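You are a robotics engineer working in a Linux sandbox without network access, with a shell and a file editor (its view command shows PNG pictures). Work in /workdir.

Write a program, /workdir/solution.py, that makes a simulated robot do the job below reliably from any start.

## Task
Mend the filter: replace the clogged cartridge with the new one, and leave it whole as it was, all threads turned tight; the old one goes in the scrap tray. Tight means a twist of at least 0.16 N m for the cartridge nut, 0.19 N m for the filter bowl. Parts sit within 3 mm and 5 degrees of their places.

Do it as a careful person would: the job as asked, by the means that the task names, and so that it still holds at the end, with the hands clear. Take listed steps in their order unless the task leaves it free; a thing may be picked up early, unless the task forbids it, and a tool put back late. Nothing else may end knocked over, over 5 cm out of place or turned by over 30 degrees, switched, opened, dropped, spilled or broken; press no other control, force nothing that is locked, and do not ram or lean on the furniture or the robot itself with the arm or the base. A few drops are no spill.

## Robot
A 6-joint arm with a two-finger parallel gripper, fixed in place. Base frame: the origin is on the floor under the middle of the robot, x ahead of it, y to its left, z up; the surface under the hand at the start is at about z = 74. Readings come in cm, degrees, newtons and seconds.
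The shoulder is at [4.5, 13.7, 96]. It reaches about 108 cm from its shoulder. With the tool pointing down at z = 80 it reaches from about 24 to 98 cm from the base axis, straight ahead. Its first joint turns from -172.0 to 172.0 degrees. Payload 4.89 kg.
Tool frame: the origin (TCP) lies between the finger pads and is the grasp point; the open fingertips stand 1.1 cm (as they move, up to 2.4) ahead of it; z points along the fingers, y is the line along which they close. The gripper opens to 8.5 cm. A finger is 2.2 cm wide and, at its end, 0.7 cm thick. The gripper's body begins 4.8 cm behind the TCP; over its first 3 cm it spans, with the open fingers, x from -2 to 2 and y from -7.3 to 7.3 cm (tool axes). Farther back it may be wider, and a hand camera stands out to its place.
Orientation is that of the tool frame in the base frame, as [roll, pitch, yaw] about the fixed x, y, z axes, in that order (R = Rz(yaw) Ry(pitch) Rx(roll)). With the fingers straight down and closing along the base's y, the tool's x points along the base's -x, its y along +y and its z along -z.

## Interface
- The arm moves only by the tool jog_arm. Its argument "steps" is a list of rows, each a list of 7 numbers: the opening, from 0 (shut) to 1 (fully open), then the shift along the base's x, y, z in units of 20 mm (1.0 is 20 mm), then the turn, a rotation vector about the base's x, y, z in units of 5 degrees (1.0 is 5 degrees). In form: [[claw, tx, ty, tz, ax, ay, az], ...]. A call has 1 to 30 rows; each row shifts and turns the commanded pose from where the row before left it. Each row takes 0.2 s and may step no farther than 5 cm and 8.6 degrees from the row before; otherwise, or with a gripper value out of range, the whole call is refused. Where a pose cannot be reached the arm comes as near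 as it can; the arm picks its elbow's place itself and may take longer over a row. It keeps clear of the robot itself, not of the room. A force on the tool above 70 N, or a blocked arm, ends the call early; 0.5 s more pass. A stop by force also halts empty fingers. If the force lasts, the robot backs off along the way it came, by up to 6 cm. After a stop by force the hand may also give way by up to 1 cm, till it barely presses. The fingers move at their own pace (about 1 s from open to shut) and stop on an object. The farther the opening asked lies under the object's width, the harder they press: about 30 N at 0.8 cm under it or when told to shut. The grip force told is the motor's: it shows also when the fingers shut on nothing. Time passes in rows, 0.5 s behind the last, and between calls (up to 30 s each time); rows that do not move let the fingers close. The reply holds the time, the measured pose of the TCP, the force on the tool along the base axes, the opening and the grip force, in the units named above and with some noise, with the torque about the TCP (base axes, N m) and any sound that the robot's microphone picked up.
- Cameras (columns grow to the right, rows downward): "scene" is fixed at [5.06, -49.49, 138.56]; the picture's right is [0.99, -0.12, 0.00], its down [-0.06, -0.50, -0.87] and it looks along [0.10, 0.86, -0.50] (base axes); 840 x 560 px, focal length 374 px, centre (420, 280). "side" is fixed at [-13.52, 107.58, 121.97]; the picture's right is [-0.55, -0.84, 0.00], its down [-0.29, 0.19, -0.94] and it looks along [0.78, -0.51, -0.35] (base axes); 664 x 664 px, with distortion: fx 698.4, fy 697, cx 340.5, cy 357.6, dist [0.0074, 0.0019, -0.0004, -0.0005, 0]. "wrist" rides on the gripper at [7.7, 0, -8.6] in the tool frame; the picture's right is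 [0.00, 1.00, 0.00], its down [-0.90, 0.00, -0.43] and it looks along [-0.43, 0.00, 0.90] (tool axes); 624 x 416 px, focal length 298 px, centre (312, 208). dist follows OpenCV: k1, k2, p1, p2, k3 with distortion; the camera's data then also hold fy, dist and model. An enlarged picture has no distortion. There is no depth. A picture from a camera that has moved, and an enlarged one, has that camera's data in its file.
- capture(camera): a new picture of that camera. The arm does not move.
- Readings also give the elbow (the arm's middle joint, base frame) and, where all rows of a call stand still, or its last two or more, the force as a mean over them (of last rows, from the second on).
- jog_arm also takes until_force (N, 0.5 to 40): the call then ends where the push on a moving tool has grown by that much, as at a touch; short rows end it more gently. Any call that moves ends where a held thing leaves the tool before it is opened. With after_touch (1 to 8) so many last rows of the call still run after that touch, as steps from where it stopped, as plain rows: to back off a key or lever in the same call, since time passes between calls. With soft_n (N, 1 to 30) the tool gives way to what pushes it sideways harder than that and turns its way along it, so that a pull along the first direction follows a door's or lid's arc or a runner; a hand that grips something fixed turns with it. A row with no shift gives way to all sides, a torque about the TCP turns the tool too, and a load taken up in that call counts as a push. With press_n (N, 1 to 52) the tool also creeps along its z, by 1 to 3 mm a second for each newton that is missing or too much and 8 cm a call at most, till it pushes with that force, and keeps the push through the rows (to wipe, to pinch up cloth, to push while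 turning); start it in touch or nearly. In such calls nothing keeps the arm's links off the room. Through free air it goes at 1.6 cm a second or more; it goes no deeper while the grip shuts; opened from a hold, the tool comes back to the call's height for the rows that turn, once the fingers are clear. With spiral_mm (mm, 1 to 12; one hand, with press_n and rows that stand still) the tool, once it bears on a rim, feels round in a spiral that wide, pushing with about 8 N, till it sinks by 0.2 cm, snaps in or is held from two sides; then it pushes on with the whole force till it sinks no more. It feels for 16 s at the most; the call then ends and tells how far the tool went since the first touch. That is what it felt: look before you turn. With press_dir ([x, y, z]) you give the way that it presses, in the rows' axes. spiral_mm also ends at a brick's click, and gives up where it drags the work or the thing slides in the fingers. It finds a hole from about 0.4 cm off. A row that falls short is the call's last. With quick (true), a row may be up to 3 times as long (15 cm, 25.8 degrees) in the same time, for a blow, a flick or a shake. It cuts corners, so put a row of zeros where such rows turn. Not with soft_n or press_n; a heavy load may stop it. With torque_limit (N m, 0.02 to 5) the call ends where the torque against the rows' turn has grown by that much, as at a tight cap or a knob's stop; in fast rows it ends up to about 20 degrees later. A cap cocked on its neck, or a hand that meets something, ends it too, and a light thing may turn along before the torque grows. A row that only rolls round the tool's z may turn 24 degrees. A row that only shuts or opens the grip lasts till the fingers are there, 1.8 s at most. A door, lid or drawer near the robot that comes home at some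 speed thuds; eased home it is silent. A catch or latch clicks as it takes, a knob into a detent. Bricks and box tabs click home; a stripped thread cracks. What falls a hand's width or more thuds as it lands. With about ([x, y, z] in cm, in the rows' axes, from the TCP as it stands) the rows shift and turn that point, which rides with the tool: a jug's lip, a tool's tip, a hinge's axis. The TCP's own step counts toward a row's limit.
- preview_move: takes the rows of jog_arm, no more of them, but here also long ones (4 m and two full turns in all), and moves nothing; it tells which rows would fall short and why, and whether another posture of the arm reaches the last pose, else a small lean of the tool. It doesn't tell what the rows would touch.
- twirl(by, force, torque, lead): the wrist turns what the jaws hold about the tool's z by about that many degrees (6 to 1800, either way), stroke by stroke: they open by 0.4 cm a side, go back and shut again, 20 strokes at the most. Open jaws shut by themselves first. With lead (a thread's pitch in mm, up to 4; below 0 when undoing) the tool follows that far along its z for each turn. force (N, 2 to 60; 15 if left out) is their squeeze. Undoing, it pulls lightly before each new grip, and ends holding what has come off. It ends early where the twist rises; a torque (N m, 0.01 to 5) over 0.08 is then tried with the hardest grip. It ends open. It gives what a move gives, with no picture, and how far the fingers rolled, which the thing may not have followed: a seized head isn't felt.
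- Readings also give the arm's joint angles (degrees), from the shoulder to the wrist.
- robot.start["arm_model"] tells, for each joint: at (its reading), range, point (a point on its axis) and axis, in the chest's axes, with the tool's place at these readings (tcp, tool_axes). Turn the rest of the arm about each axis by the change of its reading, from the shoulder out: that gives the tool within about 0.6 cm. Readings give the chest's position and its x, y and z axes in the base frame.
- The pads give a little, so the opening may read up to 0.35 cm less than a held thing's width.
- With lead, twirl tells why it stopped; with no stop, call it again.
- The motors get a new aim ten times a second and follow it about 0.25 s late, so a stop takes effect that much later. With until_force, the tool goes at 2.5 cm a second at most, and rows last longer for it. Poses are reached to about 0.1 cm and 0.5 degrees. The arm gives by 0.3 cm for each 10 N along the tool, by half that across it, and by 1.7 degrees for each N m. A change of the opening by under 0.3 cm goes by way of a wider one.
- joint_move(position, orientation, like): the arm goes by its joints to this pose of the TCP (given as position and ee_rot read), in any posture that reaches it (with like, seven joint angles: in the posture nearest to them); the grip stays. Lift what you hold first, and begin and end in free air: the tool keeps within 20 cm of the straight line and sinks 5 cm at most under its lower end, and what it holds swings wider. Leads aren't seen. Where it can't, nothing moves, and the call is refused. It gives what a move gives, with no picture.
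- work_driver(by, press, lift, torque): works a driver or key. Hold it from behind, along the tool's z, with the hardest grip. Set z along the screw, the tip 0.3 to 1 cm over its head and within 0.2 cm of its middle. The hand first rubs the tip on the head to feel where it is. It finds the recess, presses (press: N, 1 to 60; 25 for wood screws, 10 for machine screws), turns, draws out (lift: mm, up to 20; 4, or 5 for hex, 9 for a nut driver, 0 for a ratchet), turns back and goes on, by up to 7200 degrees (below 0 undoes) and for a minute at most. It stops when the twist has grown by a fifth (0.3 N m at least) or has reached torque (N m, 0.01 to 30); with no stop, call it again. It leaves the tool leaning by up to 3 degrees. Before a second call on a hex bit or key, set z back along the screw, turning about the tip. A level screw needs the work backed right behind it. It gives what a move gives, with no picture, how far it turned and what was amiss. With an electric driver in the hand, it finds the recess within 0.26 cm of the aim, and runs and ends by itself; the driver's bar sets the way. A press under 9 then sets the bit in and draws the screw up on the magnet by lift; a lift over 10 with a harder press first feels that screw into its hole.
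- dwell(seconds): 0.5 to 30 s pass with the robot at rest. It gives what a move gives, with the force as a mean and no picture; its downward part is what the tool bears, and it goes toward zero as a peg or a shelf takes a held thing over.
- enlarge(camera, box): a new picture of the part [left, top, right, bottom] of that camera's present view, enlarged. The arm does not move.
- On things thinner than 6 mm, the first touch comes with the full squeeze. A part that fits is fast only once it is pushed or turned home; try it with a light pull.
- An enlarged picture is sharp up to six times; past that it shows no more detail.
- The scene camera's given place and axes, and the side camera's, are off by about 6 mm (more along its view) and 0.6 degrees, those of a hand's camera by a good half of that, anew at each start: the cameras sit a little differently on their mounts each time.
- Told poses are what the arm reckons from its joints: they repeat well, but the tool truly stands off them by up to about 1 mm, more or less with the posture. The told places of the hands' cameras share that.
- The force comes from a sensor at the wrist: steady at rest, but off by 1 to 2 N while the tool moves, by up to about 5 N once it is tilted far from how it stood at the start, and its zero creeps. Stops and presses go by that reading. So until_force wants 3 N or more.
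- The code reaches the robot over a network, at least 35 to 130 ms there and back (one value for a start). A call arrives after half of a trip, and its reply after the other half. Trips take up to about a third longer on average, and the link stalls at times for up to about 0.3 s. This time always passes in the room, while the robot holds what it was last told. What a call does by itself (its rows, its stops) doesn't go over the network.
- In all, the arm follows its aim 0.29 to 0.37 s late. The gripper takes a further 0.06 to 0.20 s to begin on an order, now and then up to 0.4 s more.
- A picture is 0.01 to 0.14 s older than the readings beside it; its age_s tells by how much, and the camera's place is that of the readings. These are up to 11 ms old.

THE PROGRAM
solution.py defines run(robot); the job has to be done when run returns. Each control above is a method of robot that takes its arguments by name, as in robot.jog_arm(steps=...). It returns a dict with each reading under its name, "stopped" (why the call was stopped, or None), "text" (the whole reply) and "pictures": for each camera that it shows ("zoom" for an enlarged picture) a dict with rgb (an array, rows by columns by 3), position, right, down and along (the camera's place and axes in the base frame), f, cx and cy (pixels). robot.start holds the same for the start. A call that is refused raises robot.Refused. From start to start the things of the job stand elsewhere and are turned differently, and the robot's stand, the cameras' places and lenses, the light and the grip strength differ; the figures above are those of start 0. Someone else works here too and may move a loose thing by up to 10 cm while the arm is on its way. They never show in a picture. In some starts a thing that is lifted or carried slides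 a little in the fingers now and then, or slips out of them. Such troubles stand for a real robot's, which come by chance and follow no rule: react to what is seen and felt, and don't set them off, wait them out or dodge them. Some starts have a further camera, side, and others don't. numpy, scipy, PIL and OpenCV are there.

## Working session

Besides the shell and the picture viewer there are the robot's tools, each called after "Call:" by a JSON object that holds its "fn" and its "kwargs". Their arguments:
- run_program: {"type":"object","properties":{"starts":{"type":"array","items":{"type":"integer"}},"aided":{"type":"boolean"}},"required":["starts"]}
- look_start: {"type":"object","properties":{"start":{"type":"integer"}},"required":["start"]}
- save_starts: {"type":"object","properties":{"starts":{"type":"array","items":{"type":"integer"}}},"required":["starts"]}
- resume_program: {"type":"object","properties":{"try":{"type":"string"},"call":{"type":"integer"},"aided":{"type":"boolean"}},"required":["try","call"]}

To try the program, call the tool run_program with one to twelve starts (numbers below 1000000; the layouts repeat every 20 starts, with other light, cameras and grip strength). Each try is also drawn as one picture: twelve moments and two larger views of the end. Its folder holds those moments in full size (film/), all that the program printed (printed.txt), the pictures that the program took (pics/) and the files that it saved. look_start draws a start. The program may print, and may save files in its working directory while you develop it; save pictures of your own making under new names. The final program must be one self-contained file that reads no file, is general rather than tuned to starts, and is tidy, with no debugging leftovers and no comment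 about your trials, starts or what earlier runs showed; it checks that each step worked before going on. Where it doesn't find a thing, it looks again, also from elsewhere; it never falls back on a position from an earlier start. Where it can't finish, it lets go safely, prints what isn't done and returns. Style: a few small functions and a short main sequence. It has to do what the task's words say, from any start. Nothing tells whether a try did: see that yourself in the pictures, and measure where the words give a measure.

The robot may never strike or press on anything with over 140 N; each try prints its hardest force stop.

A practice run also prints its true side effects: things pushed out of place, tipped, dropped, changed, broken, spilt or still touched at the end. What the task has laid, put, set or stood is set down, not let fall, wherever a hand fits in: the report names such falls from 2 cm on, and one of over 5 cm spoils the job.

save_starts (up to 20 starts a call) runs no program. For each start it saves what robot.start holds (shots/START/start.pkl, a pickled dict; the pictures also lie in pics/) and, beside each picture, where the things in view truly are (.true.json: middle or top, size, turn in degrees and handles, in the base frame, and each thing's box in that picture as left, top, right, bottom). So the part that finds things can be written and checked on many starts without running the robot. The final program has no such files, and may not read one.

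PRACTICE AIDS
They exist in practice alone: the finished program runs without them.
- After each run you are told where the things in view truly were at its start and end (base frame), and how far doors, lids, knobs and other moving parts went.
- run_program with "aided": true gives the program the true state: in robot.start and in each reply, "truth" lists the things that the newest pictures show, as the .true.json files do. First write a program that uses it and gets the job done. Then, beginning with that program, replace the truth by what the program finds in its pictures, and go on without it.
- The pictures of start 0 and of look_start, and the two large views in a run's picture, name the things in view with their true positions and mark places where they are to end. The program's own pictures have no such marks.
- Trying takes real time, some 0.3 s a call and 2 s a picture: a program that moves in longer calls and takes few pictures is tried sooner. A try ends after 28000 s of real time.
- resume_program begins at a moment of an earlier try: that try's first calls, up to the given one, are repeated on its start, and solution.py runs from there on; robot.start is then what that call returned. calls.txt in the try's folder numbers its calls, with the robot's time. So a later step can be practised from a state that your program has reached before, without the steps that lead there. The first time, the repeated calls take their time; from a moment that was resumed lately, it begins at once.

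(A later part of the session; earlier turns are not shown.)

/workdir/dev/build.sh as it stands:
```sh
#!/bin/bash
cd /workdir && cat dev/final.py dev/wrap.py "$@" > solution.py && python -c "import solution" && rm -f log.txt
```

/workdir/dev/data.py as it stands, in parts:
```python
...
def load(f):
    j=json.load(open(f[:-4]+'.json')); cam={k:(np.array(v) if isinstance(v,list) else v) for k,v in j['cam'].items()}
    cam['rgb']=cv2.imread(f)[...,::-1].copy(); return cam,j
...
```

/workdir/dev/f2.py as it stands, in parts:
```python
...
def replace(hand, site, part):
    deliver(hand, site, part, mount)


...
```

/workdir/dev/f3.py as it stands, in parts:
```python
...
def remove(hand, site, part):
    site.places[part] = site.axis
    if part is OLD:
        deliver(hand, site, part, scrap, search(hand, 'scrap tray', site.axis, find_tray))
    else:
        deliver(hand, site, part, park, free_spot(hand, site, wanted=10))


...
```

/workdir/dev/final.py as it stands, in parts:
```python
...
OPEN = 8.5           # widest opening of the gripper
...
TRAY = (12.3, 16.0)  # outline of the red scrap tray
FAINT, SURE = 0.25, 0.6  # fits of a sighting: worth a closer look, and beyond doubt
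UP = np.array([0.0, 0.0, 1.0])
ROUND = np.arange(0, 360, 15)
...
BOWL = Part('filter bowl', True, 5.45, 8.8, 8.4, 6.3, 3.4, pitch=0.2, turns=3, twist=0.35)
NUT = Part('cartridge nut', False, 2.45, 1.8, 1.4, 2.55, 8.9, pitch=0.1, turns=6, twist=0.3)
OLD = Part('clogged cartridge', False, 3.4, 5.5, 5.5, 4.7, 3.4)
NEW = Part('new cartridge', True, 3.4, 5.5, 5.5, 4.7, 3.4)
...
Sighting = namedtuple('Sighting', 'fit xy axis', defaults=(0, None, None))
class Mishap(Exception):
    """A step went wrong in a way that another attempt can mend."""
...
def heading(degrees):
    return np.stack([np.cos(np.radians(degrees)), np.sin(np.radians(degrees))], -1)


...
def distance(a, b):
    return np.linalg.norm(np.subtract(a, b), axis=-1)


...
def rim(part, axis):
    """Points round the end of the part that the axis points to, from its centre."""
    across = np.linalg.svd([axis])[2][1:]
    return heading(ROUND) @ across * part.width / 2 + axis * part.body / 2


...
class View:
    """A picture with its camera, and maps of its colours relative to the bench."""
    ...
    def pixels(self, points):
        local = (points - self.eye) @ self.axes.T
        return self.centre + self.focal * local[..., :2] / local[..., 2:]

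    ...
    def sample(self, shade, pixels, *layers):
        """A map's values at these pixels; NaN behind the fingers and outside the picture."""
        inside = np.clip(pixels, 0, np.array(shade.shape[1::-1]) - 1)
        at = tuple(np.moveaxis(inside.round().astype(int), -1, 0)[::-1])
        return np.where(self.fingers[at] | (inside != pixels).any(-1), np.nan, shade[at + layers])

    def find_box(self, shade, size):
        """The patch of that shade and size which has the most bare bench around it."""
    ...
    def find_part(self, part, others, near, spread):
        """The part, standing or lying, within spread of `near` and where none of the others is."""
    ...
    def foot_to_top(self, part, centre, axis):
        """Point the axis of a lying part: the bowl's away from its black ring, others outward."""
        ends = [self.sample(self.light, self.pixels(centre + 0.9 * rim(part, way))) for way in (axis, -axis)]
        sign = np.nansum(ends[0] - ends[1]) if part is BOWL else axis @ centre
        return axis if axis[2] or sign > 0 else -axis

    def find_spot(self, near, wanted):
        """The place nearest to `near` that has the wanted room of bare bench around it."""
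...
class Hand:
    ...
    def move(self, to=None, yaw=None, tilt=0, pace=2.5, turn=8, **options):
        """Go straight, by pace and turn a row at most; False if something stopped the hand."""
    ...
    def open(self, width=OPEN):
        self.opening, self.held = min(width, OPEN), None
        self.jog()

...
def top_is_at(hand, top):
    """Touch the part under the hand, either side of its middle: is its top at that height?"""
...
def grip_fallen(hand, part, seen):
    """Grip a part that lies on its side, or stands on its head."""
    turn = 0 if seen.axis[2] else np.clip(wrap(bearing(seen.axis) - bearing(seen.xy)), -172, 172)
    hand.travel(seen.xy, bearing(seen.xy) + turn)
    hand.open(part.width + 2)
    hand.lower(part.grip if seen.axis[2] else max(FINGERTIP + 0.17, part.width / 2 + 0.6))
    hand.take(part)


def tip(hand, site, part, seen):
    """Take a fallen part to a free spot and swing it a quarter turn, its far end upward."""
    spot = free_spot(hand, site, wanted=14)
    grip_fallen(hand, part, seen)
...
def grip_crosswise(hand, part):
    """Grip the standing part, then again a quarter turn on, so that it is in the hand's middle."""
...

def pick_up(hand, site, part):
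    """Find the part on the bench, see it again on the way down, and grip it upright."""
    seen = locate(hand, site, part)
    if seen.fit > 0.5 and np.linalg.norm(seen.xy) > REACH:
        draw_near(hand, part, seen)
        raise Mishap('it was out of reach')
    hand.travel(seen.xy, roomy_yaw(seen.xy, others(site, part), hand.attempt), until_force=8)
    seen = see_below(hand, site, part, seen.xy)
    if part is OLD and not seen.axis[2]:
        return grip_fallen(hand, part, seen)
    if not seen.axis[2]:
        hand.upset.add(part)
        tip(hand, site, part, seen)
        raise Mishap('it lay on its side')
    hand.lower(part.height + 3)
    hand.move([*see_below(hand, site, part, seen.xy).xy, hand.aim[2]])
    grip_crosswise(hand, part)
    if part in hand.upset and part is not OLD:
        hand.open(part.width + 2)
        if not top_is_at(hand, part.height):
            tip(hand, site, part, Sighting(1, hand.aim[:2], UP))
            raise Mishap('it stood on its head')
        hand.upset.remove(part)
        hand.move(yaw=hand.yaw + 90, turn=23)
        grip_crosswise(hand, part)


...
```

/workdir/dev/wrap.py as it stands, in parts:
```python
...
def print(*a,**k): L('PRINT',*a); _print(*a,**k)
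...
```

```bash
cd /workdir && ls runs/030_start258 | head -20; grep -n "PRINT" runs/030_start258/log.txt; grep -n -B14 -A14 "did not go on" runs/030_start258/log.txt | cut -c1-260; echo; grep -n -B12 -A25 "slipped" runs/030_start302/log.txt | cut -c1-260
```

```text
calls.txt
film
film.png
log.txt
pics
printed.txt
solution.py
v_003_find_block_.json
v_003_find_block_.png
v_005_find_block_.json
v_005_find_block_.png
v_007_find_block_.json
v_007_find_block_.png
v_029_search_newc.json
v_029_search_newc.png
v_031_search_filterbowl.json
v_031_search_filterbowl.png
v_076_park_filterbowl.json
v_076_park_filterbowl.png
v_078_search_cnut.json
169:PRINT cartridge nut: it slipped out of the fingers
217:PRINT cartridge nut: it stood on its head
250:PRINT cartridge nut: it lay on its side
466:PRINT filter bowl: it did not go on
452-395 filterbowl open<grip_crosswise<pick_up t822.5 p[48.79, 36.94, 80.26] r[179.7, -0.1, -88.1] F[-0.9, -0.32, 0.88] Tz-0.04 w7.52 g0
453-396 filterbowl grip_crosswise<pick_up<fetch t823.9 p[48.78, 36.94, 80.25] r[179.9, -0.1, -178.3] F[-0.4, -0.1, 0.9] Tz-0.01 w7.52 g0
454-397 filterbowl open<take<grip_crosswise t826.0 p[48.77, 36.95, 80.27] r[179.9, -0.1, -178.2] F[-0.48, -0.24, 0.77] Tz-0.01 w5.5 g43
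455-398 filterbowl travel<put_on<mount t828.7 p[48.71, 36.93, 93.75] r[179.9, -0.1, -178.2] F[-0.5, -0.1, -0.4] Tz-0.03 w5.44 g41
456-399 filterbowl travel<put_on<mount t833.8 p[59.3, 45.25, 93.76] r[179.8, -0.2, -2.7] F[-0.7, -0.2, 0.3] Tz-0.02 w5.44 g41
457-400 filterbowl settle<put_on<mount t834.6 p[59.38, 45.3, 93.76] r[179.9, -0.2, -2.8] F[-0.9, -0.2, 0.5] Tz-0.03 w5.44 g41
458-401 filterbowl lower<put_on<mount t841.5 p[59.35, 45.24, 86.44] r[179.9, -0.1, -2.8] F[-0.6, 0.1, 1.4] Tz-0.01 w5.44 g41 stopped in row 30: the force on the tool changed by as much as was asked; the commanded pose now lies on the r
459-402 filterbowl put_on<mount t858.8 p[59.33, 45.24, 86.43] r[179.9, -0.7, -3.4] F[-0.17, -0.45, 5.14] Tz-0.07 w5.44 g41 the tool went since the first touch: [-0.02, 0.0, 0.0]
460-403 filterbowl travel<set_down<mount t860.4 p[59.23, 45.25, 93.43] r[-179.9, 0.1, -3.4] F[-0.4, -0.3, 0.1] Tz-0.04 w5.44 g41
461-404 filterbowl travel<set_down<mount t864.7 p[48.88, 37.0, 93.73] r[-179.7, 0.3, -142.9] F[-0.3, -0.1, 0.4] Tz-0.01 w5.44 g41
462-405 filterbowl lower<set_down<mount t870.2 p[48.81, 36.98, 82.45] r[-179.7, 0.3, -142.8] F[-0.7, 0.0, 0.7] Tz0.0 w5.44 g41 stopped in row 23: the force on the tool changed by as much as was asked; the commanded pose now lies on the r
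463-406 filterbowl open<set_down<mount t871.5 p[48.81, 36.98, 82.45] r[-179.7, 0.3, -142.8] F[-0.74, 0.06, 0.88] Tz-0.01 w7.84 g0
464-407 filterbowl travel<set_down<mount t873.1 p[48.79, 36.98, 89.87] r[-179.7, 0.3, -142.8] F[-0.6, 0.0, 0.6] Tz-0.03 w7.84 g0
465-408 filterbowl travel<set_down<mount t874.0 p[48.8, 36.98, 89.85] r[-179.7, 0.3, -142.8] F[-0.8, 0.0, 0.4] Tz-0.04 w7.84 g0
466:PRINT filter bowl: it did not go on
467-409 filterbowl travel<overlook<search t877.1 p[48.79, 36.88, 106.14] r[-179.5, 0.4, -52.8] F[-0.8, 0.2, 0.8] Tz-0.04 w7.84 g0
468-410 filterbowl open<look<search t878.3 p[48.79, 36.88, 106.13] r[-179.5, 0.4, -52.9] F[-0.77, 0.03, 0.69] Tz-0.03 w8.51 g0
469-411 filterbowl look<search<locate PIC
470-   = find_part [0.79, [49.21, 37.16], [0.0, 0.0, 1.0]] cpu2.6
471-412 filterbowl travel<pick_up<fetch t888.2 p[49.22, 37.24, 89.85] r[180.0, 0.2, -113.1] F[-0.6, -0.1, 0.7] Tz-0.01 w8.51 g0
472-413 filterbowl look<see_below<pick_up PIC
473-   = find_part [0.88, [49.06, 36.78], [0.0, 0.0, 1.0]] cpu0.5
474-414 filterbowl lower<pick_up<fetch t891.2 p[49.21, 37.25, 85.85] r[179.9, 0.2, -113.1] F[-0.7, 0.0, 0.5] Tz-0.01 w8.51 g0
475-415 filterbowl look<see_below<pick_up PIC
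476-   = find_part [0.78, [49.03, 36.91], [0.0, 0.0, 1.0]] cpu0.4
477-416 filterbowl pick_up<fetch<mount t892.5 p[48.97, 37.02, 85.85] r[179.9, 0.2, -113.1] F[-0.3, 0.0, 0.6] Tz-0.03 w8.51 g0
478-417 filterbowl open<grip_crosswise<pick_up t893.6 p[48.97, 37.03, 85.85] r[179.9, 0.2, -113.1] F[-0.04, 0.1, 0.66] Tz-0.02 w7.94 g0
479-418 filterbowl lower<grip_crosswise<pick_up t896.7 p[49.03, 36.97, 80.29] r[179.9, 0.2, -113.1] F[-0.7, -0.4, 0.8] Tz-0.01 w7.94 g0
480-419 filterbowl open<take<grip_crosswise t899.0 p[49.03, 36.98, 80.31] r[179.9, 0.2, -113.1] F[-0.55, -0.26, 0.83] Tz-0.02 w5.47 g43

182-159 cloggedc look<search<find_tray PIC
183-   = find_box [1.0, [59.21, 62.67], None] cpu0.0
184-160 cloggedc travel<take_off<fetch t303.8 p[70.01, 41.67, 89.98] r[-179.9, 0.1, -149.8] F[0.3, -0.5, 0.2] Tz0.02 w8.51 g0
185-161 cloggedc open<grip_mounted<take_off t305.4 p[70.01, 41.65, 89.97] r[-179.9, 0.1, -149.8] F[0.19, -0.48, 0.38] Tz0.02 w5.06 g0
186-162 cloggedc grip_mounted<take_off<fetch t306.3 p[70.01, 41.65, 89.97] r[-179.9, 0.1, -149.8] F[0.15, -0.46, 0.49] Tz0.02 w5.06 g0
187-163 cloggedc grip_mounted<take_off<fetch t307.2 p[70.01, 41.65, 89.97] r[-179.9, 0.1, -157.3] F[0.3, -0.1, 0.7] Tz0.01 w5.06 g0
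188-164 cloggedc lower<grip_mounted<take_off t311.2 p[70.03, 41.62, 82.12] r[-179.9, 0.1, -157.3] F[0.2, -0.3, 0.1] Tz0.01 w5.06 g0
189-165 cloggedc open<take<grip_mounted t312.5 p[70.03, 41.63, 82.15] r[-179.9, 0.1, -157.3] F[-0.05, -0.07, 0.22] Tz0.01 w3.36 g37
190-166 cloggedc travel<scrap t314.6 p[69.97, 41.64, 92.21] r[-179.9, 0.1, -157.3] F[0.0, -0.1, -0.7] Tz-0.02 w3.36 g36
191-167 cloggedc travel<scrap t317.4 p[60.17, 60.62, 92.15] r[-179.9, 0.1, -136.0] F[-0.6, 0.6, 0.0] Tz-0.01 w0.0 g26 heard: thud stopped in row 10: the held thing left the tool; the commanded pose is now the measured one
192-168 cloggedc travel<scrap t320.9 p[60.29, 60.48, 92.2] r[-179.8, 0.1, -136.1] F[-0.09, -0.28, -0.08] Tz0.0 w0.0 g26
193-169 cloggedc open<travel<scrap t323.1 p[60.29, 60.48, 92.2] r[-179.8, 0.1, -136.1] F[-0.11, -0.27, -0.27] Tz0.0 w8.51 g0
194:PRINT clogged cartridge: it slipped out of the fingers
195-170 cloggedc travel<overlook<search t326.0 p[70.06, 41.63, 105.93] r[-179.9, 0.3, -59.5] F[-0.3, 0.0, -0.1] Tz0.0 w8.51 g0
196-171 cloggedc look<search<find_tray PIC
197-   = find_box [0.96, [59.37, 62.5], None] cpu0.0
198-172 cloggedc travel<overlook<search t328.7 p[60.19, 60.53, 106.06] r[179.9, 0.0, -45.1] F[0.5, -0.1, 0.0] Tz0.0 w8.51 g0
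199-173 cloggedc look<search<locate PIC
200-   = find_part [0.52, [68.71, 53.44], [1.0, 0.0, 0.0]] cpu1.8
201-174 cloggedc travel<overlook<search t335.9 p[60.25, 60.48, 106.05] r[-180.0, 0.0, 134.9] F[0.1, -0.5, -0.1] Tz0.01 w8.51 g0
202-175 cloggedc look<search<locate PIC
203-   = find_part [0.42, [68.52, 54.45], [0.0, 0.0, 1.0]] cpu1.8
204-176 cloggedc travel<overlook<search t340.6 p[73.87, 42.71, 106.03] r[-180.0, 0.2, -150.1] F[0.0, 0.0, -0.2] Tz0.01 w8.51 g0
205-177 cloggedc look<search<locate PIC
206-   = find_part [0.56, [68.46, 53.26], [1.0, 0.0, 0.0]] cpu2.4
207-178 cloggedc travel<overlook<search t346.3 p[46.14, 46.4, 106.06] r[179.9, 0.0, -135.2] F[0.8, -0.3, -0.1] Tz0.0 w8.51 g0
208-179 cloggedc look<search<locate PIC
209-   = find_part [0.42, [68.62, 53.07], [1.0, 0.0, 0.0]] cpu2.7
210-180 cloggedc travel<overlook<search t352.3 p[42.49, 73.97, 105.92] r[-179.8, 0.0, -120.1] F[0.0, -0.5, -0.1] Tz0.01 w8.51 g0
211-181 cloggedc look<search<locate PIC
212-   = find_part [0.34, [68.82, 53.42], [1.0, 0.0, 0.0]] cpu1.1
213-182 cloggedc travel<overlook<search t356.0 p[60.82, 60.89, 106.0] r[179.7, 0.0, -135.2] F[-0.4, -0.1, -0.3] Tz0.01 w8.51 g0
214-183 cloggedc look<search<locate PIC
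215-   = find_part [0.46, [68.78, 53.5], [1.0, 0.0, 0.0]] cpu1.9
216-184 cloggedc travel<overlook<search t361.6 p[59.25, 27.73, 106.05] r[179.8, 0.1, -65.0] F[0.0, -0.1, -0.4] Tz0.01 w8.51 g0
217-185 cloggedc look<search<locate PIC
218-   = find_part [0.04, [73.64, 37.52], [0.71, 0.71, 0.0]] cpu1.8
219-186 cloggedc travel<overlook<search t367.9 p[27.52, 59.31, 105.99] r[-180.0, 0.2, 154.8] F[0.1, -0.9, 0.1] Tz0.0 w8.51 g0
```

View /workdir/runs/030_start302/film.png

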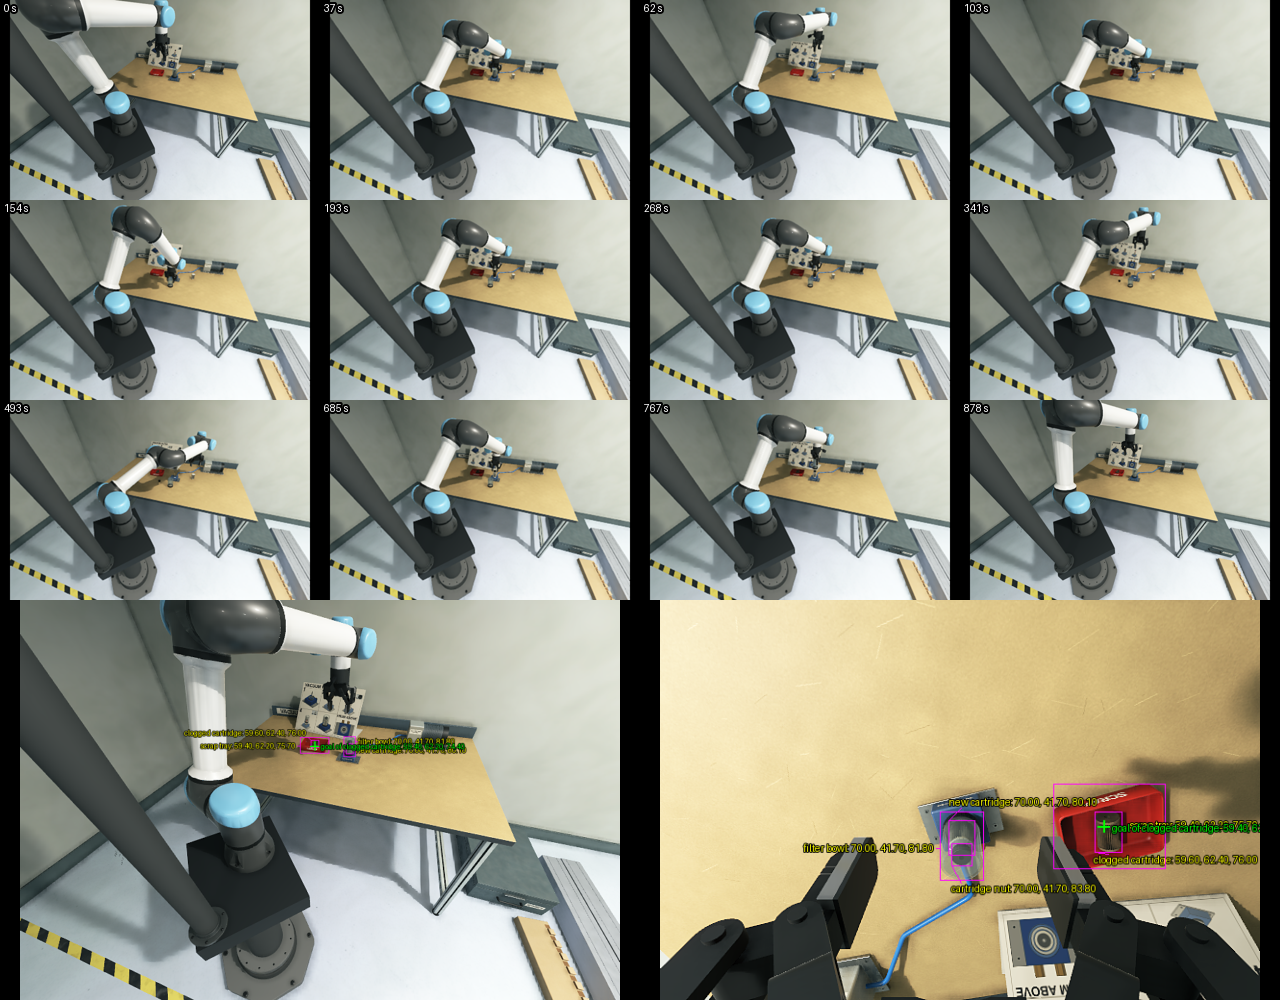

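```bash
cd /workdir && cp dev/final.py dev/final_v3.py && awk 'length>110 {print FILENAME": "FNR": "length": "$0}' dev/final.py; python -m pyflakes dev/final.py 2>&1 | head; python - <<'E'
import ast,re
src=open('dev/final.py').read()
t=ast.parse(src)
for n in ast.walk(t):
    if isinstance(n,(ast.FunctionDef,ast.ClassDef)):
        c=len(re.findall(r'\b'+n.name+r'\b',src))
        L=n.end_lineno-n.lineno+1
        if c<2 or (L>18 and isinstance(n,ast.FunctionDef)): print(n.name,c,L)
for n in t.body:
    if isinstance(n,ast.Assign):
        for x in ast.walk(n.targets[0]):
            if isinstance(x,ast.Name) and len(re.findall(r'\b'+x.id+r'\b',src))<2: print('unused',x.id)
E
wc dev/final.py; for r in runs/030_*; do echo $r $(grep -c "rose to the torque" $r/log.txt); done
```

```text
dev/final.py: 195: 118:                 centre = centres[(fits > 0.92 * fits.max()) & (distance(centres, centres[fits.argmax()]) < 1)].mean(0)
dev/final.py: 251: 111:         rows = [np.r_[self.opening / OPEN, np.divide(shift, 2), np.divide(turn, 5)].tolist() for turn in turns]
dev/final.py: 518: 114:     ahead = max(1, 2.6 - (part.width if seen.axis[2] else part.height) / 2)  # so that it lands before the fingers
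dev/final.py: 694: 111:     steps = [(locate, NEW), (park, BOWL), (park, NUT), (scrap, OLD), (mount, NEW), (mount, NUT), (mount, BOWL)]
python3.13: No module named pyflakes
pick_up 2 25
run 1 12
move 15 21
  703  3746 30686 dev/final.py
runs/030_start258 2
runs/030_start300 2
runs/030_start301 2
runs/030_start302 2
runs/030_start303 2
runs/030_start304 2
runs/030_start305 2
runs/030_start306 2
runs/030_start307 2
runs/030_start308 2
runs/030_start309 2
runs/030_start310 2
```

```bash
cd /workdir && python - <<'E'
p='dev/final.py'
s=open(p).read()
def rep(a,b):
    global s
    assert s.count(a)==1,(s.count(a),a)
    s=s.replace(a,b)
rep("""FAINT, SURE = 0.25, 0.6  # fits of a sighting: worth a closer look, and beyond doubt
""","""FAINT = 0.25         # fit of a sighting that is worth a closer look
SURE = 0.6           # fit of a sighting that is beyond doubt
""")
rep("""                centre = centres[(fits > 0.92 * fits.max()) & (distance(centres, centres[fits.argmax()]) < 1)].mean(0)
""","""                peak = (fits > 0.92 * fits.max()) & (distance(centres, centres[fits.argmax()]) < 1)
                centre = centres[peak].mean(0)
""")
rep("""        rows = [np.r_[self.opening / OPEN, np.divide(shift, 2), np.divide(turn, 5)].tolist() for turn in turns]
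        self.now = self.robot.jog_arm(steps=rows, **options)
""","""        rows = [np.r_[self.opening / OPEN, np.divide(shift, 2), np.divide(turn, 5)] for turn in turns]
        self.now = self.robot.jog_arm(steps=np.array(rows).tolist(), **options)
""")
rep("""    ahead = max(1, 2.6 - (part.width if seen.axis[2] else part.height) / 2)  # so that it lands before the fingers
""","""    length = part.width if seen.axis[2] else part.height
    ahead = max(1, 2.6 - length / 2)  # so that the part lands before the fingers do
""")
rep("""    steps = [(locate, NEW), (park, BOWL), (park, NUT), (scrap, OLD), (mount, NEW), (mount, NUT), (mount, BOWL)]
""","""    steps = [(locate, NEW), (park, BOWL), (park, NUT), (scrap, OLD),
             (mount, NEW), (mount, NUT), (mount, BOWL)]
""")
rep("""def pick_up(hand, site, part):
""","""def check_upright(hand, site, part):
    \"\"\"Feel the top of the held, standing part, to tell whether it is on its head; grip it again.\"\"\"
    hand.open(part.width + 2)
    if not top_is_at(hand, part.height):
        tip(hand, site, part, Sighting(1, hand.aim[:2], UP))
        raise Mishap('it stood on its head')
    hand.upset.remove(part)
    hand.move(yaw=hand.yaw + 90, turn=23)
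    grip_crosswise(hand, part)


def pick_up(hand, site, part):
""")
rep("""        hand.open(part.width + 2)
        if not top_is_at(hand, part.height):
            tip(hand, site, part, Sighting(1, hand.aim[:2], UP))
            raise Mishap('it stood on its head')
        hand.upset.remove(part)
        hand.move(yaw=hand.yaw + 90, turn=23)
        grip_crosswise(hand, part)
""","""        check_upright(hand, site, part)
""")
open(p,'w').write(s)
E
awk 'length>108 {print FNR": "length": "$0}' dev/final.py
cd dev && python - <<'E'
import warnings, json, glob, numpy as np, cv2, final as F
f=sorted(glob.glob('../runs/030_start300/v_*search*.json'))[0]
cam=json.load(open(f))['cam']; img=cv2.imread(f[:-5]+'.png')[...,::-1]
rng=np.random.default_rng(0)
tests={'real':img,'black':img*0,'white':img*0+255,'noise':rng.integers(0,255,img.shape).astype(np.uint8),'grey':img*0+120,'blue':np.ascontiguousarray(img[...,::-1]),'plain':(img*0+np.array([200,160,100])).astype(np.uint8)}
warnings.simplefilter('ignore')
for n,im in tests.items():
    v=F.View({**cam,'rgb':im})
    out=[]
    for name,fn in dict(box=lambda:v.find_box(v.blue,F.BLOCK),tray=lambda:v.find_box(v.red,F.TRAY),spot=lambda:v.find_spot(np.array([60,40.]),10),
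        **{p.name:(lambda p=p:v.find_part(p,[(np.array([60,50.]),3)],np.array([60,40.]),6)) for p in (F.NEW,F.NUT,F.OLD,F.BOWL)}).items():
        try: out.append(f'{name}:{fn().fit:.2f}')
        except Exception as e: out.append(f'{name}:EXC {type(e).__name__} {e}')
    print(n,out)
E
```

```text
203: 109:         ends = [self.sample(self.light, self.pixels(centre + 0.9 * rim(part, way))) for way in (axis, -axis)]
real ['box:0.96', 'tray:0.93', 'spot:1.02', 'new cartridge:0.86', 'cartridge nut:0.11', 'clogged cartridge:0.03', 'filter bowl:0.11']
black ['box:0.00', 'tray:0.00', 'spot:1.01', 'new cartridge:0.00', 'cartridge nut:0.00', 'clogged cartridge:0.00', 'filter bowl:0.00']
white ['box:0.00', 'tray:0.00', 'spot:1.01', 'new cartridge:0.00', 'cartridge nut:0.00', 'clogged cartridge:0.00', 'filter bowl:0.00']
noise ['box:0.00', 'tray:0.00', 'spot:0.08', 'new cartridge:0.32', 'cartridge nut:0.00', 'clogged cartridge:0.10', 'filter bowl:0.48']
grey ['box:0.00', 'tray:0.00', 'spot:1.01', 'new cartridge:0.00', 'cartridge nut:0.00', 'clogged cartridge:0.00', 'filter bowl:0.00']
blue ['box:0.00', 'tray:0.00', 'spot:0.23', 'new cartridge:0.17', 'cartridge nut:0.00', 'clogged cartridge:0.17', 'filter bowl:0.06']
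plain ['box:0.00', 'tray:0.00', 'spot:1.01', 'new cartridge:0.00', 'cartridge nut:0.00', 'clogged cartridge:0.00', 'filter bowl:0.00']
```

```bash
cd /workdir && python - <<'E'
p='dev/final.py'
s=open(p).read()
a="""        ends = [self.sample(self.light, self.pixels(centre + 0.9 * rim(part, way))) for way in (axis, -axis)]
        sign = np.nansum(ends[0] - ends[1]) if part is BOWL else axis @ centre
"""
b="""        ends = self.pixels(centre + 0.9 * np.array([rim(part, axis), rim(part, -axis)]))
        ahead, behind = self.sample(self.light, ends)
        sign = np.nansum(ahead - behind) if part is BOWL else axis @ centre
"""
assert s.count(a)==1
open(p,'w').write(s.replace(a,b))
E
cd dev && python - <<'E'
import json, glob, numpy as np, cv2, final as F, final_v3 as G
f=sorted(glob.glob('../runs/030_start300/v_*search*.json'))[0]
cam=json.load(open(f))['cam']; img=cv2.imread(f[:-5]+'.png')[...,::-1]
v=F.View({**cam,'rgb':img}); w=G.View({**cam,'rgb':img})
rng=np.random.default_rng(1); same=0
for i in range(200):
    c=np.r_[rng.uniform(45,80),rng.uniform(35,70),76.7]; ax=np.r_[F.heading(rng.uniform(0,180)),0]
    same+=np.allclose(v.foot_to_top(F.BOWL,c,ax),w.foot_to_top(G.BOWL,c,ax))
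print(same)
E
cd .. && dev/build.sh
```

```text
200
```

Call:
{"fn": "run_program", "kwargs": {"starts": [311,312,313,314,315,316,317,318,319,320,321,322]}}

```text
start 311: the program ran to its end; ended at 774 s after 352 calls; force stops 0; side effects: none; picture: runs/031_start311/film.png
truly, at the start (base frame, cm): new cartridge middle [54.7, 49.1, 76.7], turned -136.0 degrees; cartridge nut middle [66.5, 52.3, 83.8], turned -45.0 degrees; filter bowl middle [66.5, 52.3, 81.8], turned -45.0 degrees; clogged cartridge middle [66.5, 52.3, 80.1], turned -45.0 degrees
truly, at the end (base frame, cm): new cartridge middle [66.5, 52.4, 80.1], turned 61.0 degrees; cartridge nut middle [66.5, 52.3, 83.8], turned 22.0 degrees; filter bowl middle [66.5, 52.3, 81.8], turned 179.0 degrees; clogged cartridge middle [56.0, 73.1, 76.0], turned -38.0 degrees; scrap top [55.9, 72.8, 74.4], turned -42.0 degrees; scrap tray middle [55.9, 72.8, 75.7], turned -42.0 degrees
clogged cartridge: it slipped out of the fingers

start 312: the program ran to its end; ended at 692 s after 343 calls; force stops 0; side effects: none; picture: runs/031_start312/film.png
truly, at the start (base frame, cm): new cartridge middle [55.5, 34.4, 76.7], turned -179.0 degrees; cartridge nut middle [70.0, 34.7, 83.8], turned -45.0 degrees; filter bowl middle [70.0, 34.7, 81.8], turned -45.0 degrees; clogged cartridge middle [70.0, 34.7, 80.1], turned -45.0 degrees; scrap top [59.4, 55.2, 74.4], turned -42.0 degrees
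truly, at the end (base frame, cm): new cartridge middle [70.0, 34.7, 80.1], turned 91.0 degrees; cartridge nut middle [70.0, 34.7, 83.8], turned 28.0 degrees; filter bowl middle [70.0, 34.7, 81.8], turned 150.0 degrees; clogged cartridge middle [59.6, 55.4, 77.1], turned -20.0 degrees; scrap top [59.4, 55.2, 74.4], turned -42.0 degrees; scrap tray middle [59.4, 55.2, 75.7], turned -42.0 degrees
filter bowl: it is not where it was seen

start 313: the program ran to its end; ended at 801 s after 358 calls; force stops 0; side effects: none; picture: runs/031_start313/film.png
truly, at the start (base frame, cm): new cartridge middle [62.2, 56.2, 76.7], turned -36.0 degrees; cartridge nut middle [55.9, 48.8, 83.8], turned -45.0 degrees; filter bowl middle [55.9, 48.8, 81.8], turned -45.0 degrees; clogged cartridge middle [55.9, 48.8, 80.1], turned -45.0 degrees; scrap top [45.3, 69.3, 74.4], turned -42.0 degrees
truly, at the end (base frame, cm): new cartridge middle [55.9, 48.8, 80.1], turned -122.0 degrees; cartridge nut middle [55.9, 48.8, 83.8], turned 61.0 degrees; filter bowl middle [55.9, 48.8, 81.8], turned -180.0 degrees; clogged cartridge middle [45.5, 69.6, 77.1], turned -21.0 degrees; scrap top [45.3, 69.3, 74.4], turned -42.0 degrees; scrap tray middle [45.3, 69.3, 75.7], turned -42.0 degrees
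cartridge nut: it is not where it was seen

start 314: the program ran to its end; ended at 718 s after 333 calls; force stops 0; side effects: none; picture: runs/031_start314/film.png
truly, at the start (base frame, cm): new cartridge middle [82.9, 26.2, 76.7], turned -5.0 degrees; cartridge nut middle [70.0, 41.7, 83.8], turned -45.0 degrees; filter bowl middle [70.0, 41.7, 81.8], turned -45.0 degrees; clogged cartridge middle [70.0, 41.7, 80.1], turned -45.0 degrees; scrap top [59.4, 62.2, 74.4], turned -42.0 degrees
truly, at the end (base frame, cm): new cartridge middle [70.0, 41.7, 80.1], turned -176.0 degrees; cartridge nut middle [70.0, 41.7, 83.8], turned 29.0 degrees; filter bowl middle [70.0, 41.7, 81.8], turned -180.0 degrees; clogged cartridge middle [59.6, 62.3, 77.1], turned -22.0 degrees; scrap top [59.4, 62.2, 74.4], turned -42.0 degrees; scrap tray middle [59.4, 62.2, 75.7], turned -42.0 degrees

start 315: the program ran to its end; ended at 686 s after 329 calls; force stops 0; side effects: none; picture: runs/031_start315/film.png
truly, at the start (base frame, cm): new cartridge middle [66.0, 26.4, 76.7], turned 81.0 degrees; cartridge nut middle [55.9, 48.8, 83.8], turned -45.0 degrees; filter bowl middle [55.9, 48.8, 81.8], turned -45.0 degrees; clogged cartridge middle [55.9, 48.8, 80.1], turned -45.0 degrees; scrap top [45.3, 69.3, 74.4], turned -42.0 degrees
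truly, at the end (base frame, cm): new cartridge middle [55.9, 48.7, 80.1], turned -83.0 degrees; cartridge nut middle [55.9, 48.8, 83.8], turned 60.0 degrees; filter bowl middle [55.9, 48.8, 81.8], turned 179.0 degrees; clogged cartridge middle [45.4, 69.4, 77.1], turned -21.0 degrees; scrap top [45.3, 69.3, 74.4], turned -42.0 degrees; scrap tray middle [45.3, 69.3, 75.7], turned -42.0 degrees

start 316: the program ran to its end; ended at 725 s after 333 calls; force stops 0; side effects: none; picture: runs/031_start316/film.png
truly, at the start (base frame, cm): new cartridge middle [55.9, 30.1, 76.7], turned -74.0 degrees; cartridge nut middle [55.9, 41.7, 83.8], turned -45.0 degrees; filter bowl middle [55.9, 41.7, 81.8], turned -45.0 degrees; clogged cartridge middle [55.9, 41.7, 80.1], turned -45.0 degrees; scrap top [45.3, 62.2, 74.4], turned -42.0 degrees
truly, at the end (base frame, cm): new cartridge middle [55.9, 41.8, 80.1], turned 74.0 degrees; cartridge nut middle [55.9, 41.7, 83.8], turned 41.0 degrees; filter bowl middle [55.9, 41.7, 81.8], turned 178.0 degrees; clogged cartridge middle [45.6, 62.3, 77.1], turned -20.0 degrees; scrap top [45.3, 62.2, 74.4], turned -42.0 degrees; scrap tray middle [45.3, 62.2, 75.7], turned -42.0 degrees

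start 317: the program ran to its end; ended at 728 s after 333 calls; force stops 0; side effects: none; picture: runs/031_start317/film.png
truly, at the start (base frame, cm): new cartridge middle [53.9, 35.6, 76.7], turned 38.0 degrees; cartridge nut middle [66.5, 45.3, 83.8], turned -45.0 degrees; filter bowl middle [66.5, 45.3, 81.8], turned -45.0 degrees; clogged cartridge middle [66.5, 45.3, 80.1], turned -45.0 degrees; scrap top [55.9, 65.8, 74.4], turned -42.0 degrees
truly, at the end (base frame, cm): new cartridge middle [66.5, 45.3, 80.1], turned -145.0 degrees; cartridge nut middle [66.5, 45.3, 83.8], turned 26.0 degrees; filter bowl middle [66.5, 45.3, 81.8], turned 179.0 degrees; clogged cartridge middle [56.0, 65.9, 77.1], turned -22.0 degrees; scrap top [55.9, 65.8, 74.4], turned -42.0 degrees; scrap tray middle [55.9, 65.8, 75.7], turned -42.0 degrees

start 318: the program ran to its end; ended at 804 s after 368 calls; force stops 0; side effects: none; picture: runs/031_start318/film.png
truly, at the start (base frame, cm): new cartridge middle [71.1, 23.9, 76.7], turned -98.0 degrees; cartridge nut middle [59.4, 45.3, 83.8], turned -45.0 degrees; filter bowl middle [59.4, 45.3, 81.8], turned -45.0 degrees; clogged cartridge middle [59.4, 45.3, 80.1], turned -45.0 degrees; scrap top [48.8, 65.8, 74.4], turned -42.0 degrees
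truly, at the end (base frame, cm): new cartridge middle [59.4, 45.3, 80.1], turned 100.0 degrees; cartridge nut middle [59.4, 45.3, 83.8], turned 60.0 degrees; filter bowl middle [59.4, 45.3, 81.8], turned -125.0 degrees; clogged cartridge middle [49.1, 66.0, 77.1], turned -21.0 degrees; scrap top [48.8, 65.8, 74.4], turned -42.0 degrees; scrap tray middle [48.8, 65.8, 75.7], turned -42.0 degrees
filter bowl: it did not go on

start 319: the program ran to its end; ended at 763 s after 339 calls; force stops 0; side effects: none; picture: runs/031_start319/film.png
truly, at the start (base frame, cm): new cartridge middle [73.1, 40.4, 76.7], turned 40.0 degrees; cartridge nut middle [66.5, 52.3, 83.8], turned -45.0 degrees; filter bowl middle [66.5, 52.3, 81.8], turned -45.0 degrees; clogged cartridge middle [66.5, 52.3, 80.1], turned -45.0 degrees; scrap top [55.9, 72.8, 74.4], turned -42.0 degrees
truly, at the end (base frame, cm): new cartridge middle [66.5, 52.3, 80.1], turned -109.0 degrees; cartridge nut middle [66.5, 52.3, 83.8], turned 59.0 degrees; filter bowl middle [66.5, 52.3, 81.8], turned 178.0 degrees; clogged cartridge middle [56.0, 73.0, 77.1], turned -23.0 degrees; scrap top [55.9, 72.8, 74.4], turned -42.0 degrees; scrap tray middle [55.9, 72.8, 75.7], turned -42.0 degrees
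filter bowl: it is not where it was seen

start 320: the program ran to its end; ended at 711 s after 328 calls; force stops 0; side effects: none; picture: runs/031_start320/film.png
truly, at the start (base frame, cm): new cartridge middle [59.7, 44.3, 76.7], turned 164.0 degrees; cartridge nut middle [62.9, 55.9, 83.8], turned -45.0 degrees; filter bowl middle [62.9, 55.9, 81.8], turned -45.0 degrees; clogged cartridge middle [62.9, 55.9, 80.1], turned -45.0 degrees; scrap top [52.3, 76.4, 74.4], turned -42.0 degrees
truly, at the end (base frame, cm): new cartridge middle [63.0, 55.9, 80.1], turned -42.0 degrees; cartridge nut middle [62.9, 55.9, 83.8], turned 54.0 degrees; filter bowl middle [62.9, 55.9, 81.8], turned 177.0 degrees; clogged cartridge middle [52.5, 76.7, 77.1], turned -24.0 degrees; scrap top [52.3, 76.4, 74.4], turned -42.0 degrees; scrap tray middle [52.3, 76.4, 75.7], turned -42.0 degrees

start 321: the program ran to its end; ended at 752 s after 341 calls; force stops 0; side effects: none; picture: runs/031_start321/film.png
truly, at the start (base frame, cm): new cartridge middle [79.4, 37.8, 76.7], turned 1.0 degrees; cartridge nut middle [62.9, 41.7, 83.8], turned -45.0 degrees; filter bowl middle [62.9, 41.7, 81.8], turned -45.0 degrees; clogged cartridge middle [62.9, 41.7, 80.1], turned -45.0 degrees; scrap top [52.3, 62.2, 74.4], turned -42.0 degrees; scrap tray middle [52.3, 62.2, 75.7], turned -42.0 degrees
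truly, at the end (base frame, cm): new cartridge middle [63.0, 41.8, 80.1], turned 154.0 degrees; cartridge nut middle [62.9, 41.7, 83.8], turned 57.0 degrees; filter bowl middle [62.9, 41.7, 81.8], turned -178.0 degrees; clogged cartridge middle [52.4, 62.4, 77.1], turned -20.0 degrees; scrap top [52.3, 62.2, 74.4], turned -42.0 degrees; scrap tray middle [52.3, 62.2, 75.7], turned -42.0 degrees
new cartridge: it is not where it was seen

start 322: the program ran to its end; ended at 790 s after 367 calls; force stops 0; side effects: none; picture: runs/031_start322/film.png
truly, at the start (base frame, cm): new cartridge middle [89.3, 33.8, 76.7], turned 28.0 degrees; cartridge nut middle [70.0, 41.7, 83.8], turned -45.0 degrees; filter bowl middle [70.0, 41.7, 81.8], turned -45.0 degrees; clogged cartridge middle [70.0, 41.7, 80.1], turned -45.0 degrees; scrap top [59.4, 62.2, 74.4], turned -42.0 degrees
truly, at the end (base frame, cm): new cartridge middle [70.0, 41.7, 80.1], turned -144.0 degrees; cartridge nut middle [70.0, 41.7, 83.8], turned 60.0 degrees; filter bowl middle [70.0, 41.7, 81.8], turned -179.0 degrees; clogged cartridge middle [59.7, 62.4, 77.1], turned -22.0 degrees; scrap top [59.4, 62.2, 74.4], turned -42.0 degrees; scrap tray middle [59.4, 62.2, 75.7], turned -42.0 degrees
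new cartridge: it slipped out of the fingers
```

```bash
cd /workdir && grep -B13 "did not go on" runs/031_start318/log.txt | cut -c1-200; echo; grep -B6 -A12 "slipped" runs/031_start322/log.txt | cut -c1-220; for r in runs/031_*; do echo -n "$(grep -c 'rose to the torque' $r/log.txt) "; done; echo; grep -h "tighten" runs/031_start31[1-4]/log.txt | grep -i twist | cut -c1-400
```

```text
287 filterbowl grip_crosswise<pick_up<fetch t599.1 p[49.99, 35.16, 80.17] r[-179.8, 0.1, -180.0] F[0.3, -0.9, 0.0] Tz0.0 w7.51 g0
288 filterbowl open<take<grip_crosswise t601.2 p[49.98, 35.17, 80.21] r[-179.8, 0.1, -179.9] F[0.22, -0.5, -0.26] Tz0.0 w5.52 g40
289 filterbowl travel<put_on<mount t603.9 p[50.01, 35.13, 93.78] r[-179.8, 0.1, -179.9] F[0.3, -0.3, -1.3] Tz-0.01 w5.4 g38
290 filterbowl travel<put_on<mount t609.3 p[59.45, 45.3, 93.8] r[-179.6, 0.0, -2.7] F[0.0, -0.4, -1.1] Tz0.01 w5.4 g38
291 filterbowl settle<put_on<mount t610.2 p[59.34, 45.23, 93.76] r[-179.6, 0.0, -2.8] F[0.4, -0.3, -0.9] Tz0.01 w5.4 g39
292 filterbowl lower<put_on<mount t616.9 p[59.37, 45.31, 86.86] r[-179.7, 0.0, -2.8] F[0.1, 0.2, 0.1] Tz0.01 w5.4 g38 stopped in row 30: the force on the tool changed by as much as was asked; the comm
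293 filterbowl put_on<mount t622.0 p[59.39, 45.26, 86.67] r[-180.0, 0.1, -2.9] F[0.0, 0.31, 5.03] Tz-0.01 w5.4 g38 the tool went since the first touch: [0.02, -0.01, -0.2] stopped in row 3: it sank an
294 filterbowl travel<set_down<mount t623.7 p[59.4, 45.32, 93.84] r[-180.0, 0.1, -2.8] F[0.2, -0.5, -0.8] Tz0.0 w5.4 g38
295 filterbowl travel<set_down<mount t628.0 p[50.05, 35.21, 93.8] r[-179.9, 0.2, -144.6] F[0.3, -0.3, -0.8] Tz0.0 w5.4 g38
296 filterbowl lower<set_down<mount t633.6 p[50.08, 35.26, 82.65] r[-179.9, 0.2, -145.0] F[0.0, -0.1, 0.1] Tz0.03 w5.4 g38 stopped in row 23: the force on the tool changed by as much as was asked; the
297 filterbowl open<set_down<mount t634.9 p[50.06, 35.16, 82.65] r[-179.9, 0.2, -145.0] F[0.1, -0.1, -0.3] Tz0.02 w7.85 g0
298 filterbowl travel<set_down<mount t636.6 p[50.01, 35.21, 89.93] r[-179.9, 0.3, -145.0] F[0.2, -0.6, -0.9] Tz0.0 w7.85 g0
299 filterbowl travel<set_down<mount t637.5 p[50.02, 35.24, 89.8] r[-179.9, 0.2, -145.0] F[-0.1, -0.2, -0.7] Tz0.01 w7.85 g0
PRINT filter bowl: it did not go on

187 newc grip_crosswise<pick_up<fetch t366.4 p[89.31, 33.82, 78.71] r[-180.0, -0.1, 165.7] F[0.3, 0.1, -0.1] Tz-0.02 w5.4 g0
188 newc open<take<grip_crosswise t368.0 p[89.32, 33.79, 78.73] r[-180.0, -0.1, 165.7] F[0.09, -0.05, -0.04] Tz0.0 w3.32 g37
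189 newc travel<put_on<mount t370.6 p[89.3, 33.75, 92.22] r[-180.0, -0.1, 165.7] F[0.6, 0.1, -0.3] Tz-0.01 w3.32 g38
190 newc travel<put_on<mount t373.6 p[80.89, 37.37, 92.32] r[179.9, 0.0, -114.2] F[0.6, 0.3, 0.4] Tz-0.04 w0.0 g29 heard: thud stopped in row 13: the held thing left the tool; the commanded pose is now the measured one
191 newc travel<put_on<mount t377.2 p[80.92, 37.31, 92.26] r[179.9, 0.0, -114.5] F[0.28, 0.33, -0.3] Tz-0.04 w0.0 g29
192 newc open<travel<put_on t379.3 p[80.92, 37.31, 92.27] r[179.9, 0.0, -114.5] F[0.43, 0.22, -0.15] Tz-0.03 w8.48 g0
PRINT new cartridge: it slipped out of the fingers
193 newc travel<overlook<search t381.5 p[78.11, 35.96, 105.94] r[180.0, -0.2, -65.3] F[0.5, 0.1, -0.5] Tz-0.05 w8.48 g0
194 newc look<search<locate PIC
   = find_part [0.91, [84.21, 36.05], [0.0, 0.0, 1.0]] cpu1.5
195 newc travel<pick_up<fetch t390.8 p[84.2, 36.04, 89.89] r[-180.0, 0.0, -52.0] F[-0.1, 0.1, 0.4] Tz-0.02 w8.48 g0
196 newc look<see_below<pick_up PIC
   = find_part [0.99, [84.11, 36.08], [0.0, 0.0, 1.0]] cpu0.6
197 newc lower<pick_up<fetch t395.2 p[84.22, 36.1, 82.61] r[-180.0, 0.0, -52.0] F[0.2, 0.4, 0.0] Tz0.01 w8.48 g0
198 newc look<see_below<pick_up PIC
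   = find_part [0.92, [84.09, 36.06], [0.0, 0.0, 1.0]] cpu0.4
199 newc pick_up<fetch<mount t396.7 p[84.09, 36.03, 82.62] r[-180.0, 0.0, -52.0] F[0.5, 0.4, 0.2] Tz0.0 w8.48 g0
200 newc open<grip_crosswise<pick_up t398.1 p[84.09, 36.03, 82.62] r[-180.0, 0.0, -52.0] F[0.67, 0.31, 0.04] Tz-0.01 w5.8 g0
201 newc lower<grip_crosswise<pick_up t400.4 p[84.1, 36.04, 78.66] r[-180.0, 0.0, -52.0] F[0.3, -0.2, 0.1] Tz0.01 w5.8 g0
2 2 2 2 2 2 2 2 2 2 2 2 
292 cnut tighten<mount t628.3 p[66.38, 52.4, 85.46] r[180.0, -0.1, -71.3] F[0.17, 1.03, -0.28] Tz0.0 w3.77 g0 fingers rolled: 9.0 strokes: 2 stopped: the twist at the wrist rose to the torque asked for
349 filterbowl tighten<mount t768.1 p[66.4, 52.4, 83.71] r[179.9, 0.1, -70.1] F[-0.09, 0.73, 0.12] Tz0.0 w6.91 g0 fingers rolled: 9.0 strokes: 2 stopped: the twist at the wrist rose to the torque asked for
278 cnut tighten<mount t540.9 p[70.0, 34.62, 85.47] r[179.8, -0.1, -80.5] F[-0.54, -0.47, -0.09] Tz0.0 w3.71 g0 fingers rolled: 9.0 strokes: 2 stopped: the twist at the wrist rose to the torque asked for
340 filterbowl tighten<mount t685.9 p[69.96, 34.66, 83.76] r[179.8, 0.0, -81.3] F[-0.54, 0.53, -1.19] Tz-0.01 w6.83 g0 fingers rolled: 9.0 strokes: 2 stopped: the twist at the wrist rose to the torque asked for
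297 cnut tighten<mount t648.3 p[55.83, 48.78, 85.42] r[-179.9, 0.0, -73.4] F[1.07, 0.45, 0.51] Tz0.0 w3.72 g0 fingers rolled: 9.0 strokes: 2 stopped: the twist at the wrist rose to the torque asked for
355 filterbowl tighten<mount t795.3 p[55.86, 48.8, 83.76] r[179.9, -0.1, -66.5] F[0.4, 0.35, 0.32] Tz-0.02 w6.92 g0 fingers rolled: 8.0 strokes: 2 stopped: the twist at the wrist rose to the torque asked for
274 cnut tighten<mount t565.2 p[70.05, 41.72, 85.42] r[179.9, 0.0, -79.3] F[-0.91, 0.0, 0.42] Tz0.01 w3.72 g0 fingers rolled: 8.0 strokes: 2 stopped: the twist at the wrist rose to the torque asked for
330 filterbowl tighten<mount t712.2 p[70.07, 41.78, 83.66] r[179.9, -0.1, -77.1] F[-0.63, -0.68, 0.69] Tz0.0 w6.83 g0 fingers rolled: 8.0 strokes: 2 stopped: the twist at the wrist rose to the torque asked for
```

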